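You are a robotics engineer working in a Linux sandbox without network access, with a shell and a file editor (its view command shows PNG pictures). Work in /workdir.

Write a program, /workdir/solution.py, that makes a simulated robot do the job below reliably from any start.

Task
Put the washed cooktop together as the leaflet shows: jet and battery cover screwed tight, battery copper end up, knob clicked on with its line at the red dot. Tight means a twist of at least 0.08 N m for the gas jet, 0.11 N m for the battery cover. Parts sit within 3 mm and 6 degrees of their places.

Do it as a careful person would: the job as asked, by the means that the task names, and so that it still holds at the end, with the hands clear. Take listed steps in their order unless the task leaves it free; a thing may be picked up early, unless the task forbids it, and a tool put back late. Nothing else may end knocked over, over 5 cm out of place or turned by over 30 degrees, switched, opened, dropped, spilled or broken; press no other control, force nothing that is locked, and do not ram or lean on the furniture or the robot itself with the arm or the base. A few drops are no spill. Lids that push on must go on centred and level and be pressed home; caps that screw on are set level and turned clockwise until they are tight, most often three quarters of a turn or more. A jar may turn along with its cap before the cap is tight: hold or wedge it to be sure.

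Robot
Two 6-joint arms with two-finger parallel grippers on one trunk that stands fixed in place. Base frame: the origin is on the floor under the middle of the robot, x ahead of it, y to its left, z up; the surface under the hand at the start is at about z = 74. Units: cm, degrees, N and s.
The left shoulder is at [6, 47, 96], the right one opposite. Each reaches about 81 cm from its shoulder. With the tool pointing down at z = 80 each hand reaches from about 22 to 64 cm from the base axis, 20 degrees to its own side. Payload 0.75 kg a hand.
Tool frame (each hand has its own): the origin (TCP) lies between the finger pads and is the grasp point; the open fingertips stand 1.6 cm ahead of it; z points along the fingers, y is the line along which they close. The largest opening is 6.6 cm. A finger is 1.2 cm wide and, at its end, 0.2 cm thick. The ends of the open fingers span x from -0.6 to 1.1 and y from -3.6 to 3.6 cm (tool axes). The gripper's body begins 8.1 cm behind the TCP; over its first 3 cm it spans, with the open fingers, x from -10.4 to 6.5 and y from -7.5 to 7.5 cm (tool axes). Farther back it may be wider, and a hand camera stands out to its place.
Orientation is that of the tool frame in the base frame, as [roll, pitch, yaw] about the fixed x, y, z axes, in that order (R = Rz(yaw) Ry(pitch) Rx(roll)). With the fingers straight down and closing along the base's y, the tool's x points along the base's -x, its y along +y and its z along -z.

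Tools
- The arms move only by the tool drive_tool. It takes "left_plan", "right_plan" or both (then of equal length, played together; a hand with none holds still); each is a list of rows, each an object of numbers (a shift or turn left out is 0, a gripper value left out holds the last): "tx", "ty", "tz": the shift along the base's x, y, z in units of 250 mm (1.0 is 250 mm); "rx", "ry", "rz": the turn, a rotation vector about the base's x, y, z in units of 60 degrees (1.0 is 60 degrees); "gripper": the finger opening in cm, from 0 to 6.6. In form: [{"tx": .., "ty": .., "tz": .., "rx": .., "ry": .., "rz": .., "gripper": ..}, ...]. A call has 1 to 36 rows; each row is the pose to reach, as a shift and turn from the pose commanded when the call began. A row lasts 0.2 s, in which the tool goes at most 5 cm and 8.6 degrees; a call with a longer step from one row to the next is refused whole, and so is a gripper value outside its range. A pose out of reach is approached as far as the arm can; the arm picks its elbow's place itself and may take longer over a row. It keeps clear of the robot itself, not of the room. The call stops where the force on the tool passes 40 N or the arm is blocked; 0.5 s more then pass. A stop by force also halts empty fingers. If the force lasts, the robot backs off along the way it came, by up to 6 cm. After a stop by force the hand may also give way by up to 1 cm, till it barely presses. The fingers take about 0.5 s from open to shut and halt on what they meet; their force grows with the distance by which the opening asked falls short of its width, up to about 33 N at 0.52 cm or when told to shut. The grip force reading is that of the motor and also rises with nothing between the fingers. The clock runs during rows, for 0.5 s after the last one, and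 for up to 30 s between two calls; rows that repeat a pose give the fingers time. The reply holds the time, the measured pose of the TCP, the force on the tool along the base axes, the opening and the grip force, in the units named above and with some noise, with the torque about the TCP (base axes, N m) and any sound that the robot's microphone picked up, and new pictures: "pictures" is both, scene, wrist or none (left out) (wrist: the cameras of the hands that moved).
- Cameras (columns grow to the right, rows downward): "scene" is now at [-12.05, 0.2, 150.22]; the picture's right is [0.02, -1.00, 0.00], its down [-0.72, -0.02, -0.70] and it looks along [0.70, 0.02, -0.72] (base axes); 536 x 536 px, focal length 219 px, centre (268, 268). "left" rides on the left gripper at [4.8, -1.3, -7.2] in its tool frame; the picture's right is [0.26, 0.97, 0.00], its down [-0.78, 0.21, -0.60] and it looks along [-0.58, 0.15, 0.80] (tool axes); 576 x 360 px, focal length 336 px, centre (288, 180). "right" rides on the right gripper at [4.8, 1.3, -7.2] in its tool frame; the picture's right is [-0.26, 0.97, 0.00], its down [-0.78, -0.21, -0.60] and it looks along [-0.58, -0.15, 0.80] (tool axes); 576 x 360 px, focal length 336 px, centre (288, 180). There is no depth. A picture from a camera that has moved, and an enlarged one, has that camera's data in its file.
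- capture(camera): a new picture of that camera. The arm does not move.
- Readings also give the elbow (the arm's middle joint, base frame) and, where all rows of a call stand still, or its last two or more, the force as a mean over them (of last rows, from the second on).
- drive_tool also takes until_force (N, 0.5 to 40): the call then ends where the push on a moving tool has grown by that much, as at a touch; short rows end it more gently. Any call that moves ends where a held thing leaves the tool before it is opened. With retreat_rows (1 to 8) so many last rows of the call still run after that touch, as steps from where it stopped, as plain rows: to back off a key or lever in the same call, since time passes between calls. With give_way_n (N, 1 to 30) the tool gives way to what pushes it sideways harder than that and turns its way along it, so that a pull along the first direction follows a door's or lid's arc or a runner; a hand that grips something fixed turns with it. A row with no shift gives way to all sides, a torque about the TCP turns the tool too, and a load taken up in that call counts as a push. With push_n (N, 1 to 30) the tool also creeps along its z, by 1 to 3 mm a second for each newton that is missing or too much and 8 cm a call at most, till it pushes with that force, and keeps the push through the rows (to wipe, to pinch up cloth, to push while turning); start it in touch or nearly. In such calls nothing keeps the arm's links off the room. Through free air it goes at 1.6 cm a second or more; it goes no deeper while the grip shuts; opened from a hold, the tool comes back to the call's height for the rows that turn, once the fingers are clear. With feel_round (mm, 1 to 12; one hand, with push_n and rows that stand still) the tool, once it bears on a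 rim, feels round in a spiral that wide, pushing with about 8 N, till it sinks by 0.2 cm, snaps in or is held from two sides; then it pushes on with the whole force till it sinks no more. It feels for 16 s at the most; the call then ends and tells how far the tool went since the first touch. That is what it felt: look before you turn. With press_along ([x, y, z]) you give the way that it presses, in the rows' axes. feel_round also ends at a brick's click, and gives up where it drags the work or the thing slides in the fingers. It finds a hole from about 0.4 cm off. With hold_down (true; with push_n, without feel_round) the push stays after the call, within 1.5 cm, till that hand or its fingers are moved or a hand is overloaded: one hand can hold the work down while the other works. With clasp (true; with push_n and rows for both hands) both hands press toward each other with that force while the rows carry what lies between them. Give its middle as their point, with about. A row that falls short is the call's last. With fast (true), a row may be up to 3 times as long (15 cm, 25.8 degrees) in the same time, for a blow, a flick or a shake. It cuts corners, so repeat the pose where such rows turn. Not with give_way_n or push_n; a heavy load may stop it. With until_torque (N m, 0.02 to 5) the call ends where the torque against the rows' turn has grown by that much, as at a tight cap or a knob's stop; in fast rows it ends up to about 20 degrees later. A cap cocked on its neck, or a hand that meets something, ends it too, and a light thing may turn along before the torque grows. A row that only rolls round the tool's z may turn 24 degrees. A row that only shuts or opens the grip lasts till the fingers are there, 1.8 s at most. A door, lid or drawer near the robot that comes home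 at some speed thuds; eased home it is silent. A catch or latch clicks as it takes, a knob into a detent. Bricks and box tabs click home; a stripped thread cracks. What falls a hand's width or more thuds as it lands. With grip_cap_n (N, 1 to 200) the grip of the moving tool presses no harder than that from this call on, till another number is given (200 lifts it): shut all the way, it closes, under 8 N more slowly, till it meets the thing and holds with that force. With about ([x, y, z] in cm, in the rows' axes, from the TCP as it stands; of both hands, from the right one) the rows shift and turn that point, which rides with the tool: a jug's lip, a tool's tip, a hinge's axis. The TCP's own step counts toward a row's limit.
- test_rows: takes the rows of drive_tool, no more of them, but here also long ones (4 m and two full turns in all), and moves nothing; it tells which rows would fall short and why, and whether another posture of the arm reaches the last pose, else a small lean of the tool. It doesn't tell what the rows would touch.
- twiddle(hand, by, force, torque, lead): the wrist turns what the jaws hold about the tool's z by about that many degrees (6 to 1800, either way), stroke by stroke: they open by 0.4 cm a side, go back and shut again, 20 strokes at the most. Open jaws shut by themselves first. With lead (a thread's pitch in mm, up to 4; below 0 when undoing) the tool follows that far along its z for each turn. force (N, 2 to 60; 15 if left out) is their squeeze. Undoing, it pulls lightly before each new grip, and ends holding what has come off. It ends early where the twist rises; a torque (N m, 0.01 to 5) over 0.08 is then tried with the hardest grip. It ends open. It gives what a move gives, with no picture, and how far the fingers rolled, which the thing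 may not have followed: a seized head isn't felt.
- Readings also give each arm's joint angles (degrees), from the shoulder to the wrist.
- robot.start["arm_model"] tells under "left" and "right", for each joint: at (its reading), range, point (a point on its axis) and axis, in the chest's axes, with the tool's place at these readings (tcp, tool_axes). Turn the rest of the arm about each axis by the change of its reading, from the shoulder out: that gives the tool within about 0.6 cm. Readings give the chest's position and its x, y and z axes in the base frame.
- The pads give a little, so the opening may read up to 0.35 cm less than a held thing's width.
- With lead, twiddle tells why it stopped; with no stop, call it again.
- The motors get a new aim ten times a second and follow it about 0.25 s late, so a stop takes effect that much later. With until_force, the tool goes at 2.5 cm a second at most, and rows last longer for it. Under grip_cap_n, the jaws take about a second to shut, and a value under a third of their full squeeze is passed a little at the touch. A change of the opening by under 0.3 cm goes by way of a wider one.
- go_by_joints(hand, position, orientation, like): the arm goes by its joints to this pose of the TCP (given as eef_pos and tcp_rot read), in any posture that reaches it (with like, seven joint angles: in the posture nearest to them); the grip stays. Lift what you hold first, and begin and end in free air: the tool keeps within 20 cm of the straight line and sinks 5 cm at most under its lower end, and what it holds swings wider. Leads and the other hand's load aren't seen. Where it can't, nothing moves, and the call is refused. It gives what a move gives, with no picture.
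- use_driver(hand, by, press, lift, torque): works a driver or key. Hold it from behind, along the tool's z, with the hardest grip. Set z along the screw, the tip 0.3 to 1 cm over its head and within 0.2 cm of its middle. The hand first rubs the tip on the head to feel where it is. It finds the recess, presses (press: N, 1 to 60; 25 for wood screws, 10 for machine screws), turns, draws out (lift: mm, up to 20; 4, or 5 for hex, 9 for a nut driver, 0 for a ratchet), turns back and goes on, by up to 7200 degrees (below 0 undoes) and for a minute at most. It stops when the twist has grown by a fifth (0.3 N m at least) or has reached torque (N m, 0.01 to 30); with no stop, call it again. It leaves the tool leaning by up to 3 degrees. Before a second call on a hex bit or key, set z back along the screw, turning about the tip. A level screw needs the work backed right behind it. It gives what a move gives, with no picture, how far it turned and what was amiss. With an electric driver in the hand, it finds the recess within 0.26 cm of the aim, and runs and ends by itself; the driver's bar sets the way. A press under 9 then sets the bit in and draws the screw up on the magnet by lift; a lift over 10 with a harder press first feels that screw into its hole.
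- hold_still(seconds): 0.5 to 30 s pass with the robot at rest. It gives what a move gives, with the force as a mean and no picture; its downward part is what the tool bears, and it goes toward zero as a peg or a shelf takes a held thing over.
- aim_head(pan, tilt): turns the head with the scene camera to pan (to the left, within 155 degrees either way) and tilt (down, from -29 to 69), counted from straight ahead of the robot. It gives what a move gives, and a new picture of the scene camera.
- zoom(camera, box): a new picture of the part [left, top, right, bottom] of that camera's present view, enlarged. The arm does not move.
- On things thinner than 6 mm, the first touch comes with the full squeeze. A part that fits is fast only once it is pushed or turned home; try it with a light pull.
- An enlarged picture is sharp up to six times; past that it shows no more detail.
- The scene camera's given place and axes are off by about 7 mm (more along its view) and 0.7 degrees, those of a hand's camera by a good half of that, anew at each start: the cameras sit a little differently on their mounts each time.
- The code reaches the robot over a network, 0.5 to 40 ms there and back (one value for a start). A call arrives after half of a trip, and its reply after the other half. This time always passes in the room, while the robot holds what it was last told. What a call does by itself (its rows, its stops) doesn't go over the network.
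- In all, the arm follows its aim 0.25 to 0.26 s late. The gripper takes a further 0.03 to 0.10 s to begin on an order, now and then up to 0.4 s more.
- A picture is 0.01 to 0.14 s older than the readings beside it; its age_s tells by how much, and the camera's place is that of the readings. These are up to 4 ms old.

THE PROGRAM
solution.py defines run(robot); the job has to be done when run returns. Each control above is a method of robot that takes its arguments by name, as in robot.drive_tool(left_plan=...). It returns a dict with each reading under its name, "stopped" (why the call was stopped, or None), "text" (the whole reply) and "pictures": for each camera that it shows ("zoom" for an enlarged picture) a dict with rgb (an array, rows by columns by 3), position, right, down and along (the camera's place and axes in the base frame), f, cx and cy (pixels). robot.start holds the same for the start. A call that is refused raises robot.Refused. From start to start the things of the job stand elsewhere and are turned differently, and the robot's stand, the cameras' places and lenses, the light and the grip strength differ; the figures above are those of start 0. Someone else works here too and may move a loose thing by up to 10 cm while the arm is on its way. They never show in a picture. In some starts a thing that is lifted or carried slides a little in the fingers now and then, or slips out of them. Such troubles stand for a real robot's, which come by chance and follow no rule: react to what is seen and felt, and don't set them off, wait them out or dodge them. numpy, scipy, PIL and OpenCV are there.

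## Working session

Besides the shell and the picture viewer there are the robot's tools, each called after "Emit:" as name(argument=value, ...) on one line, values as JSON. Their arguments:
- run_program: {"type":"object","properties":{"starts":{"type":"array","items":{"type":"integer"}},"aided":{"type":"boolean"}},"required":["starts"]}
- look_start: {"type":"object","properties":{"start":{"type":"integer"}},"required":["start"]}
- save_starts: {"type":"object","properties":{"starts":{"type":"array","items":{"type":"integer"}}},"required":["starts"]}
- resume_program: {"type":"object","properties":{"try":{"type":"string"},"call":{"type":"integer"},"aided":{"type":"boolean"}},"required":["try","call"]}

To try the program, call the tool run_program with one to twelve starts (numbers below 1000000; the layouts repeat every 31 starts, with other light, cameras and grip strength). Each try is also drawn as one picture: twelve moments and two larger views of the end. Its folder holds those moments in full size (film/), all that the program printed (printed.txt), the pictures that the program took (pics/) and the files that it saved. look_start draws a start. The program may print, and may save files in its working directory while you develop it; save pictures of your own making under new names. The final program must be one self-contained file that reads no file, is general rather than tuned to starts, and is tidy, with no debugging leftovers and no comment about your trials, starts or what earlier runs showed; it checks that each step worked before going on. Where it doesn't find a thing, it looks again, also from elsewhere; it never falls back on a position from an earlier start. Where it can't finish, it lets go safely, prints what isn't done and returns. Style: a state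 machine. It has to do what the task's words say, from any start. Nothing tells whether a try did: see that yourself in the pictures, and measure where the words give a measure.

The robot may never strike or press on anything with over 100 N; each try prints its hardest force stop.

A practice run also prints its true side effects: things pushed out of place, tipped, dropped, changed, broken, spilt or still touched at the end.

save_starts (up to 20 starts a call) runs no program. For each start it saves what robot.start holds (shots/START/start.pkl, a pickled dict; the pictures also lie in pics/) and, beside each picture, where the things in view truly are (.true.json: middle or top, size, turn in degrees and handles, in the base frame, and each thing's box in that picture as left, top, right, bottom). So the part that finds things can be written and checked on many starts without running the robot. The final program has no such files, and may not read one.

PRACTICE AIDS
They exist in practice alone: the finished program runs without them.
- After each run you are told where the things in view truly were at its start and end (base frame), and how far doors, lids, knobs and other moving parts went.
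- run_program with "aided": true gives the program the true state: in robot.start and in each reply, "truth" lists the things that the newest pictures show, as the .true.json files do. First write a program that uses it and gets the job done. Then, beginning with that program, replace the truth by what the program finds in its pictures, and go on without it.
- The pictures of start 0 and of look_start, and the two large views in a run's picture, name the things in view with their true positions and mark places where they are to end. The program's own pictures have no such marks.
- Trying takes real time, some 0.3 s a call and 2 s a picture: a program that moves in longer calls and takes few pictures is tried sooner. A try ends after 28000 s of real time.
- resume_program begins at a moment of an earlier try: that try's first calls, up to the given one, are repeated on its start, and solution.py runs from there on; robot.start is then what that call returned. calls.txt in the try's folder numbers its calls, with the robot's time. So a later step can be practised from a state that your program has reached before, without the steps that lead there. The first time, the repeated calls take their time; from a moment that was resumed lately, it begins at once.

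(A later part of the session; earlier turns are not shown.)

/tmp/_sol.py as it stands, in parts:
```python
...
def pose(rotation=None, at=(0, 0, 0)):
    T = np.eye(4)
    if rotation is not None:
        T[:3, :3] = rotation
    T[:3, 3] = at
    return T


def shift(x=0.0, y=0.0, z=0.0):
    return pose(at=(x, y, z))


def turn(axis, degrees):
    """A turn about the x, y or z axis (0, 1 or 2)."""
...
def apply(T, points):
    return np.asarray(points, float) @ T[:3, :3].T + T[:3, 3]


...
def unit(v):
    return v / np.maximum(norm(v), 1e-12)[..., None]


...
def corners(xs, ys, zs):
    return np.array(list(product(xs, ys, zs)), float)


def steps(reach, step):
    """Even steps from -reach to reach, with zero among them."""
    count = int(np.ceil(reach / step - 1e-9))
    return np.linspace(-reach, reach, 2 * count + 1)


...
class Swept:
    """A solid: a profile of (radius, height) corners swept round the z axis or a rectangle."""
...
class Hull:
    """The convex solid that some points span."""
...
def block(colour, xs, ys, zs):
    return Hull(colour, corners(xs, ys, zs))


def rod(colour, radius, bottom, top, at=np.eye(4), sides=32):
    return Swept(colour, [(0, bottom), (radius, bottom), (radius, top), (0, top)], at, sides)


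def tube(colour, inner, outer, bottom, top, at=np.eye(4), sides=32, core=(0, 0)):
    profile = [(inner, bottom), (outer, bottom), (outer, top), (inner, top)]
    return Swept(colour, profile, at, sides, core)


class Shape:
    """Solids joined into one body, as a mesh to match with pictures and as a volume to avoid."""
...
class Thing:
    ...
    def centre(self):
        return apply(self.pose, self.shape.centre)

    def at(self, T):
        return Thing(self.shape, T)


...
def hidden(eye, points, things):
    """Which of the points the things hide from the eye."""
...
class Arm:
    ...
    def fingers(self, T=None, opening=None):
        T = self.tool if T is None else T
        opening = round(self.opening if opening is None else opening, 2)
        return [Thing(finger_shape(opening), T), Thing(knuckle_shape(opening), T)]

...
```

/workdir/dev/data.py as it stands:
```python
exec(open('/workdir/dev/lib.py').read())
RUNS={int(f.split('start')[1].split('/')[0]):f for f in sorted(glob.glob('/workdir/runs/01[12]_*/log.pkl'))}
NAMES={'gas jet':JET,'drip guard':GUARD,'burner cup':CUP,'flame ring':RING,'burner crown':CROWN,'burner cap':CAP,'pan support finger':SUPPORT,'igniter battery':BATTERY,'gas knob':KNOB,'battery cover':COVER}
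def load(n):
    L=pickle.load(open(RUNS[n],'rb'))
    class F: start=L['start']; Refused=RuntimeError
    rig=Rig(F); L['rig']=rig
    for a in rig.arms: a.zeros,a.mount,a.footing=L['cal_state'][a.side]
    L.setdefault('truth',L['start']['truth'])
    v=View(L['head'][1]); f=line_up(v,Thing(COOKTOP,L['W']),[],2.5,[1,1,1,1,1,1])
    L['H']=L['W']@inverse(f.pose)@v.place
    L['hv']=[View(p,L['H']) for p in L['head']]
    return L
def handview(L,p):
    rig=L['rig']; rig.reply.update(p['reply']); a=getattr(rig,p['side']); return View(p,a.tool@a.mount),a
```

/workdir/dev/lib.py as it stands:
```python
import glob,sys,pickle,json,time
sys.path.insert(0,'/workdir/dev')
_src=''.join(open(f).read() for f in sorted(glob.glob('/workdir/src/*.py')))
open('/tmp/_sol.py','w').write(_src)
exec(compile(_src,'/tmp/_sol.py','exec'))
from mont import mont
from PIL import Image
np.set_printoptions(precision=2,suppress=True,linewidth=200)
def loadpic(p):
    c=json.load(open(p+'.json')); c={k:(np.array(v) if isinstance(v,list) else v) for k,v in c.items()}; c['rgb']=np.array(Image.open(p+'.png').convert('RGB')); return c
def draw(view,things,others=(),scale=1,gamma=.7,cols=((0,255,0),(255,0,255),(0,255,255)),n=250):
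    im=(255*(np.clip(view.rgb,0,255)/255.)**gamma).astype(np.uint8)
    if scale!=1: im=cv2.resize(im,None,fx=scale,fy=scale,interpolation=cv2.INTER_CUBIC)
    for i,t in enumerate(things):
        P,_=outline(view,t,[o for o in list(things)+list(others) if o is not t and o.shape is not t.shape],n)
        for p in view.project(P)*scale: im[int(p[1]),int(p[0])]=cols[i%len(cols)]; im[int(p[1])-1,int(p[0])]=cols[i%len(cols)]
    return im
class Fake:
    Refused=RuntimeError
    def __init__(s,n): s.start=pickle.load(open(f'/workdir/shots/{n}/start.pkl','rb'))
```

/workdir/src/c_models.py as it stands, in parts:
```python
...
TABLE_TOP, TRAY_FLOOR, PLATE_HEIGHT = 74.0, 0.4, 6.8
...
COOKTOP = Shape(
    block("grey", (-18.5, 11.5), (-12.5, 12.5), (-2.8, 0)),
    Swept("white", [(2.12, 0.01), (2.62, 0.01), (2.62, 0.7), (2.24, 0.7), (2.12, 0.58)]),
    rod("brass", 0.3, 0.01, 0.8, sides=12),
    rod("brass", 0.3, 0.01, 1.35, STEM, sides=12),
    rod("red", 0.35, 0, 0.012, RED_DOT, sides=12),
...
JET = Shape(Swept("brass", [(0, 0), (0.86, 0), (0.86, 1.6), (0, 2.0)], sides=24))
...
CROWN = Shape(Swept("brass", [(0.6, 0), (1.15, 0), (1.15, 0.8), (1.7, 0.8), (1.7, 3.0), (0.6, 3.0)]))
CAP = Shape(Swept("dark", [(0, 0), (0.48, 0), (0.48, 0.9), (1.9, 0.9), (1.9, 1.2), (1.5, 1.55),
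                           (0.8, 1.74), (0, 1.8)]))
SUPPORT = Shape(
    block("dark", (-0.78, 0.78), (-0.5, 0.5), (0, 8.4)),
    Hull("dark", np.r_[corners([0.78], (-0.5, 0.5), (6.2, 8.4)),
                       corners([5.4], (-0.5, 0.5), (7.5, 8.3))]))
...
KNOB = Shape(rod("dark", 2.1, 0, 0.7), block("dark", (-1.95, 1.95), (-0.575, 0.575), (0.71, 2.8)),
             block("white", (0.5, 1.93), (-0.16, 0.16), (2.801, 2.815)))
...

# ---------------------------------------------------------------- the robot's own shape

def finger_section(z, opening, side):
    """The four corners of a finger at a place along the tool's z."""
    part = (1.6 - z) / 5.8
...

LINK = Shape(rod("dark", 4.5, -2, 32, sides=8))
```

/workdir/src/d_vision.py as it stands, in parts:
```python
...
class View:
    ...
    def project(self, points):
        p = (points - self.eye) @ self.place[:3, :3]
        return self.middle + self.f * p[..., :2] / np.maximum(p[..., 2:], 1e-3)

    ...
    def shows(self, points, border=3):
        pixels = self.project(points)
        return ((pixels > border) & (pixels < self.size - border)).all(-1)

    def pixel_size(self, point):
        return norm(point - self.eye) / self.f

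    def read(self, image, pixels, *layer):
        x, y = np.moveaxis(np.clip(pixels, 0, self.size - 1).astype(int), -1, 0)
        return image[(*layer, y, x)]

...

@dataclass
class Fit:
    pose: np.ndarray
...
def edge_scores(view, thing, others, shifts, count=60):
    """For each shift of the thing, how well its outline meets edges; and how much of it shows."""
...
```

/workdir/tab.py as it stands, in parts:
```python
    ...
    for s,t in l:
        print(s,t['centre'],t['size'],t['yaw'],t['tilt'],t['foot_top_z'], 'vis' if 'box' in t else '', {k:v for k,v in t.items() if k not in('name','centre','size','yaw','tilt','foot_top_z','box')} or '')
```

View /tmp/a.png

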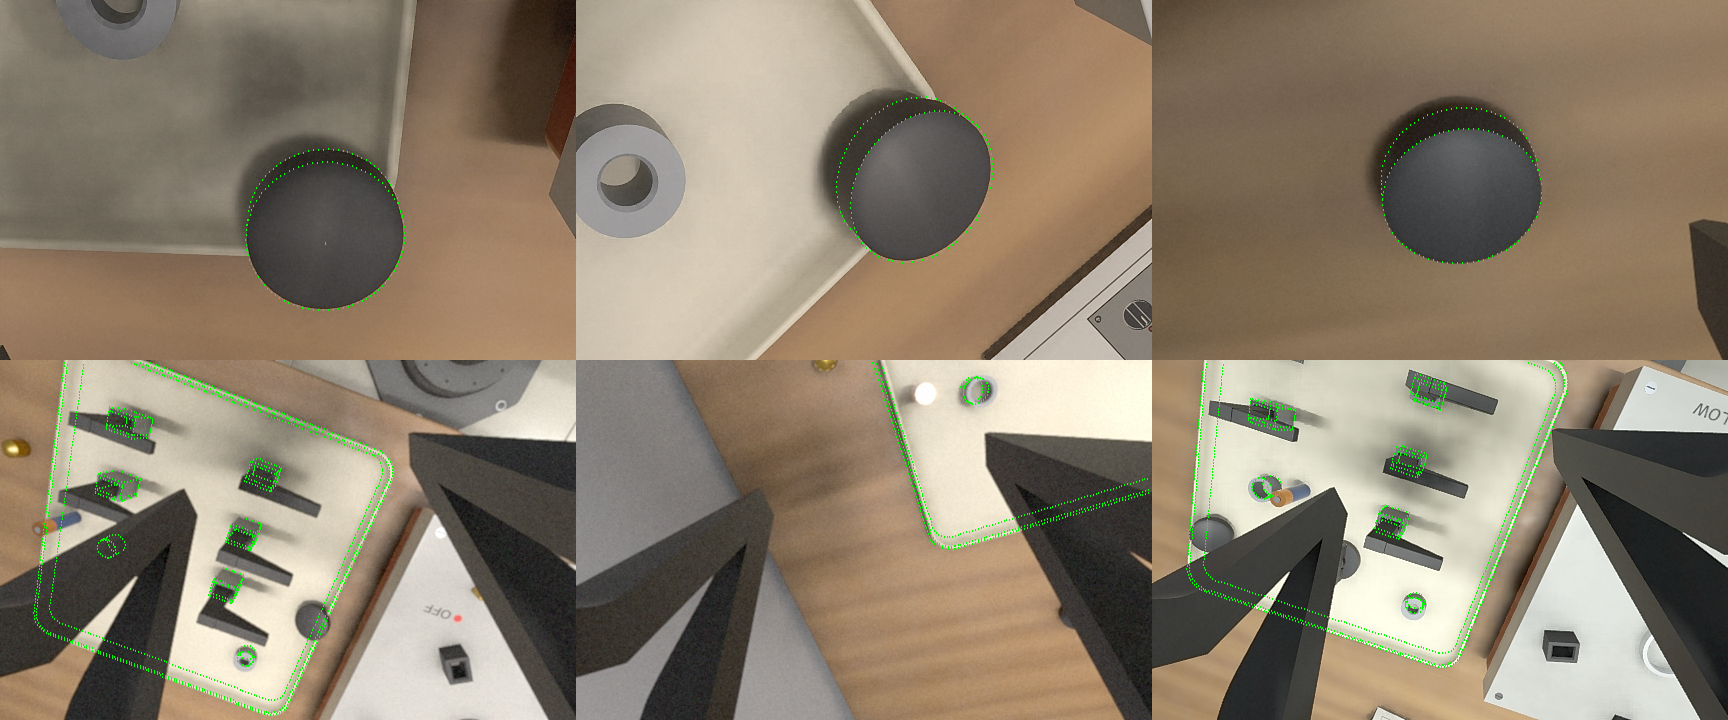

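```bash
cd /workdir && python3 - <<'E'
s=open('src/c_models.py').read()
s=s.replace('''CAP = Shape(Swept("dark", [(0, 0), (0.48, 0), (0.48, 0.9), (1.9, 0.9), (1.9, 1.2), (1.5, 1.55),
                           (0.8, 1.74), (0, 1.8)]))''','''CAP = Shape(Swept("dark", [(0, 0), (0.48, 0), (0.48, 0.7), (1.9, 0.7), (1.9, 1.6), (1.1, 1.74),
                           (0, 1.8)]))''')
s=s.replace('''

# ---------------------------------------------------------------- the robot's own shape
''','''
TRAY_RIM = Swept("cream", [(1.7, 0), (2.1, 0), (2.3, 1.6), (2.0, 1.6), (1.7, TRAY_FLOOR)],
                 core=(13.7, 13.2))
TRAY_BOTTOM = Hull("cream", [(*corner[:2] * 1.01, z) for corner in TRAY_RIM.vertices[:32]
                             for z in (0.01, TRAY_FLOOR)])
RACK_SLOTS = [shift(-10.5 + 6 * (k % 3), 4.5 - 13 * (k // 3), TRAY_FLOOR) @ turn(2, 90)
              for k in range(5)]
TRAY = Shape(TRAY_RIM, TRAY_BOTTOM)
RACK_TRAY = Shape(TRAY_RIM, TRAY_BOTTOM,
                  tube("grey", 0.85, 1.3, TRAY_FLOOR, 2.3, shift(2.4, -8.4), sides=16),
                  tube("grey", 0.6, 1.25, TRAY_FLOOR, 1.5, shift(9.6, 9.0), sides=16),
                  *[tube("grey", 0.62, 0.92, 0, 3.0, at, sides=4, core=(0.3, 0)) for at in RACK_SLOTS])
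LEAFLET = Shape(Hull("paper", np.r_[corners((0, 0.3), (-21.2, 21.2), [0]),
                                    corners((15.6, 15.9), (-21.2, 21.2), [25.8])]))
TABLE = Shape(block("wood", (15, 130), (-100, 100), (-5, 0)))
TABLE_EDGE = Shape(block("wood", (-35, 35), (0, 3), (-0.01, 0)))
WALL = Shape(block("grey", (-90, 70), (-10, 0), (0, 90)))


# ---------------------------------------------------------------- the robot's own shape
''')
s=s.replace('''LINK = Shape(rod("dark", 4.5, -2, 32, sides=8))''','''LINK = Shape(rod("dark", 4.5, -2, 32, sides=8))
TRUNK = Shape(block("dark", (-30, 19), (-62, 62), (60, 83.5)),
              *[rod("dark", 9, 83, 101, shift(6, y), sides=12) for y in (-47, 47)])''')
open('src/c_models.py','w').write(s)
s=open('src/d_vision.py').read()
s=s.replace('''@dataclass
class Fit:''','''def surface(view, thing, others):
    """Points on the thing's surface that the view shows, their colours, and the share not hidden."""
    points, faces = thing.shape.skin
    points, normals = apply(thing.pose, points), thing.shape.normals[faces] @ thing.pose[:3, :3].T
    facing = np.flatnonzero((normals * unit(view.eye - points)).sum(1) > 0.3)
    facing = facing[~hidden(view.eye, points[facing], [thing])]
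    shown = facing[view.shows(points[facing])]
    shown = shown[~hidden(view.eye, points[shown], others)]
    return points[shown], thing.shape.colours[faces[shown]], len(shown) / max(len(facing), 1)


@dataclass
class Fit:''')
open('src/d_vision.py','w').write(s)
E
cat >> dev/data.py <<'E'
def plate_colour(v,W,others):
    P=apply(W,corners(np.linspace(-17,10,14),np.linspace(-11,11,12),[0.02])); P=P[v.shows(P)]; P=P[~hidden(v.eye,P,others)]
    return v.read(v.smooth,v.project(P))
def whites(L):
    w={'scene':np.median(plate_colour(L['hv'][1],L['W'],[]),0)}
    for s in('left','right'):
        C=[]
        for p in L['cal']:
            if p['side']==s: v,a=handview(L,p); C.append(np.median(plate_colour(v,L['W'],a.fingers()),0))
        w[s]=np.median(C,0); w[s+'_all']=np.array(C)
    return w
def truth_things(L):
    out=[]
    for t in L['truth']:
        c=np.array(t['centre'])
        if t['name'] in NAMES:
            S=NAMES[t['name']]; R=turn(2,t['yaw']+(180 if S is SUPPORT else 90 if S is KNOB else 0)); out.append((t,Thing(S,pose(at=c)@R@pose(at=-S.centre))))
    return out
E
cat > /tmp/t7.py <<'E'
exec(open('/workdir/dev/data.py').read())
S={}
def add(k,v,P,w): 
    if len(P): S.setdefault(k,[]).append((v.read(v.smooth,v.project(P))+4)/(w+4))
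for n in RUNS:
    L=load(n); w=whites(L); print(n,w['scene'],w['left'],w['right'],w['right_all'].mean(1))
    TT=truth_things(L); th=[t for _,t in TT]+[Thing(COOKTOP,L['W'])]
    VS=[(v,w['scene'],[]) for v in L['hv'][2:]]
    for p in L['cap']: v,a=handview(L,p); VS.append((v,w[a.side],a.fingers()))
    for v,wh,fi in VS:
        for t,x in TT:
            if not v.shows(x.centre,30): continue
            oth=[o for o in th if o is not x]+fi; st=v.pixel_size(x.centre)*2.5; sh=corners(steps(1.2,max(st,.06)),steps(1.2,max(st,.06)),[0])
            s,k=edge_scores(v,x,oth,sh)
            if s.max()<.3: continue
            y=x.at(pose(at=sh[s.argmax()])@x.pose); P,C,share=surface(v,y,oth)
            for c in set(C): add(c if x.shape is not JET else 'jet',v,P[C==c][::2],wh)
            if t['foot_top_z'][0] in(74.0,74.4):
                a=np.arange(12)*.52; Q=np.c_[np.cos(a),np.sin(a),0*a]*(x.shape.radius+.6)+[*y.centre[:2],t['foot_top_z'][0]]; Q=Q[v.shows(Q)]; Q=Q[~hidden(v.eye,Q,oth+[y])]
                add('wood' if t['foot_top_z'][0]==74 else 'cream',v,Q,wh)
cols=dict(dark=(0,0,0),brass=(220,180,0),jet=(0,200,0),white=(200,0,200),blue=(0,0,255),copper=(255,0,0),grey=(120,120,120),wood=(120,60,20),cream=(0,200,200))
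im=np.full((700,1500,3),255,np.uint8)
for k,l in S.items():
    c=np.log(np.concatenate(l)); u,vv,Lm=c[:,0]-c[:,1],c[:,1]-c[:,2],c.mean(1)
    print(k,len(c),'rg',np.percentile(u,[5,25,50,75,95]),'gb',np.percentile(vv,[5,25,50,75,95]),'L',np.percentile(c.max(1),[5,25,50,75,95]))
    for i in np.random.default_rng(0).permutation(len(c))[:900]:
        cv2.circle(im,(int(250+vv[i]*230),int(450-u[i]*450)),1,cols[k],-1); cv2.circle(im,(int(950+vv[i]*230),int(170-c[i].max()*200)),1,cols[k],-1)
for x in np.arange(-1,2.1,.5): cv2.line(im,(int(250+x*230),690),(int(250+x*230),700),(0,0,0)); cv2.line(im,(int(950+x*230),690),(int(950+x*230),700),(0,0,0))
Image.fromarray(im).save('/tmp/a.png')
E
python3 /tmp/t7.py
```

```text
27 [143.68 150.76 156.24] [176.77 181.04 186.04] [162.39 161.05 160.95] [162.71 137.9  168.52 161.46 167.19 164.39 133.49 155.43 151.48]
3 [160.78 153.74 147.29] [171.44 171.96 173.64] [182.09 183.84 187.53] [185.05 171.15 180.37 188.61 194.59 185.88 182.91 183.93]
1 [162.87 161.68 152.45] [165.59 152.22 139.4 ] [191.18 184.43 175.2 ] [181.6  173.1  183.6  203.12 193.62 186.4  171.43 174.33 189.86]
11 [168.24 169.28 165.36] [194.24 187.87 180.84] [183.92 175.54 165.22] [173.73 160.62 186.27 191.94 179.19 174.89 167.41 172.01 181.99]
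12 [180.76 177.52 166.  ] [193.43 193.68 184.76] [190.82 188.18 175.19] [197.76 183.73 181.69 187.73 198.82 184.73 148.2  190.12 184.41]
20 [135.5  140.88 140.76] [144.06 147.25 145.24] [164.35 167.15 163.07] [159.45 150.5  175.11 160.53 171.17 164.85 150.57 184.86 169.39]
23 [191.59 202.82 218.9 ] [175.18 185.87 196.02] [181.63 191.45 205.37] [199.49 192.78 201.3  209.07 183.1  178.6  165.19 196.88 192.37]
30 [146.91 150.82 150.74] [175.36 172.73 168.79] [158.   161.98 161.72] [160.27 147.77 172.06 169.02 168.39 161.85 131.13 160.5  154.07]
4 [175.74 175.55 168.36] [180.37 180.99 173.04] [188.47 193.75 185.82] [189.35 178.9  186.03 205.42 188.75 193.04 165.96 198.98 195.18]
9 [138.5  137.94 133.87] [165.45 166.92 163.56] [173.46 169.48 162.65] [169.98 160.1  172.52 178.74 168.53 163.33 149.15 160.89 174.56]
dark 19404 rg [-0.05 -0.01  0.01  0.04  0.11] gb [-0.13 -0.05  0.    0.09  0.17] L [-2.33 -1.99 -1.45 -1.11 -0.73]
cream 2146 rg [0.02 0.03 0.04 0.04 0.05] gb [0.07 0.09 0.1  0.11 0.13] L [-0.92 -0.34 -0.04  0.06  0.14]
white 1407 rg [-0.02 -0.01  0.    0.02  0.05] gb [-0.04 -0.03 -0.02  0.1   0.13] L [-0.92 -0.5  -0.1   0.09  0.26]
brass 3279 rg [0.18 0.25 0.27 0.28 0.41] gb [0.47 0.85 1.   1.07 1.33] L [-0.96 -0.43 -0.29 -0.19  0.09]
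blue 962 rg [-0.29 -0.2  -0.12 -0.04  0.06] gb [-0.58 -0.39 -0.28 -0.16  0.01] L [-1.46 -1.12 -0.96 -0.78 -0.57]
copper 921 rg [0.02 0.38 0.48 0.52 0.58] gb [-0.05  0.42  0.72  0.85  1.01] L [-1.25 -0.79 -0.6  -0.35 -0.17]
grey 106 rg [-0.02  0.01  0.15  0.35  0.55] gb [-0.07 -0.01  0.08  0.36  0.84] L [-2.48 -1.26 -1.01 -0.72 -0.54]
jet 2510 rg [0.08 0.25 0.28 0.33 0.58] gb [0.33 0.87 1.09 1.26 1.86] L [-1.08 -0.86 -0.67 -0.38  0.1 ]
wood 450 rg [0.21 0.26 0.28 0.29 0.31] gb [0.18 0.28 0.31 0.34 0.38] L [-0.88 -0.58 -0.49 -0.41 -0.3 ]
```

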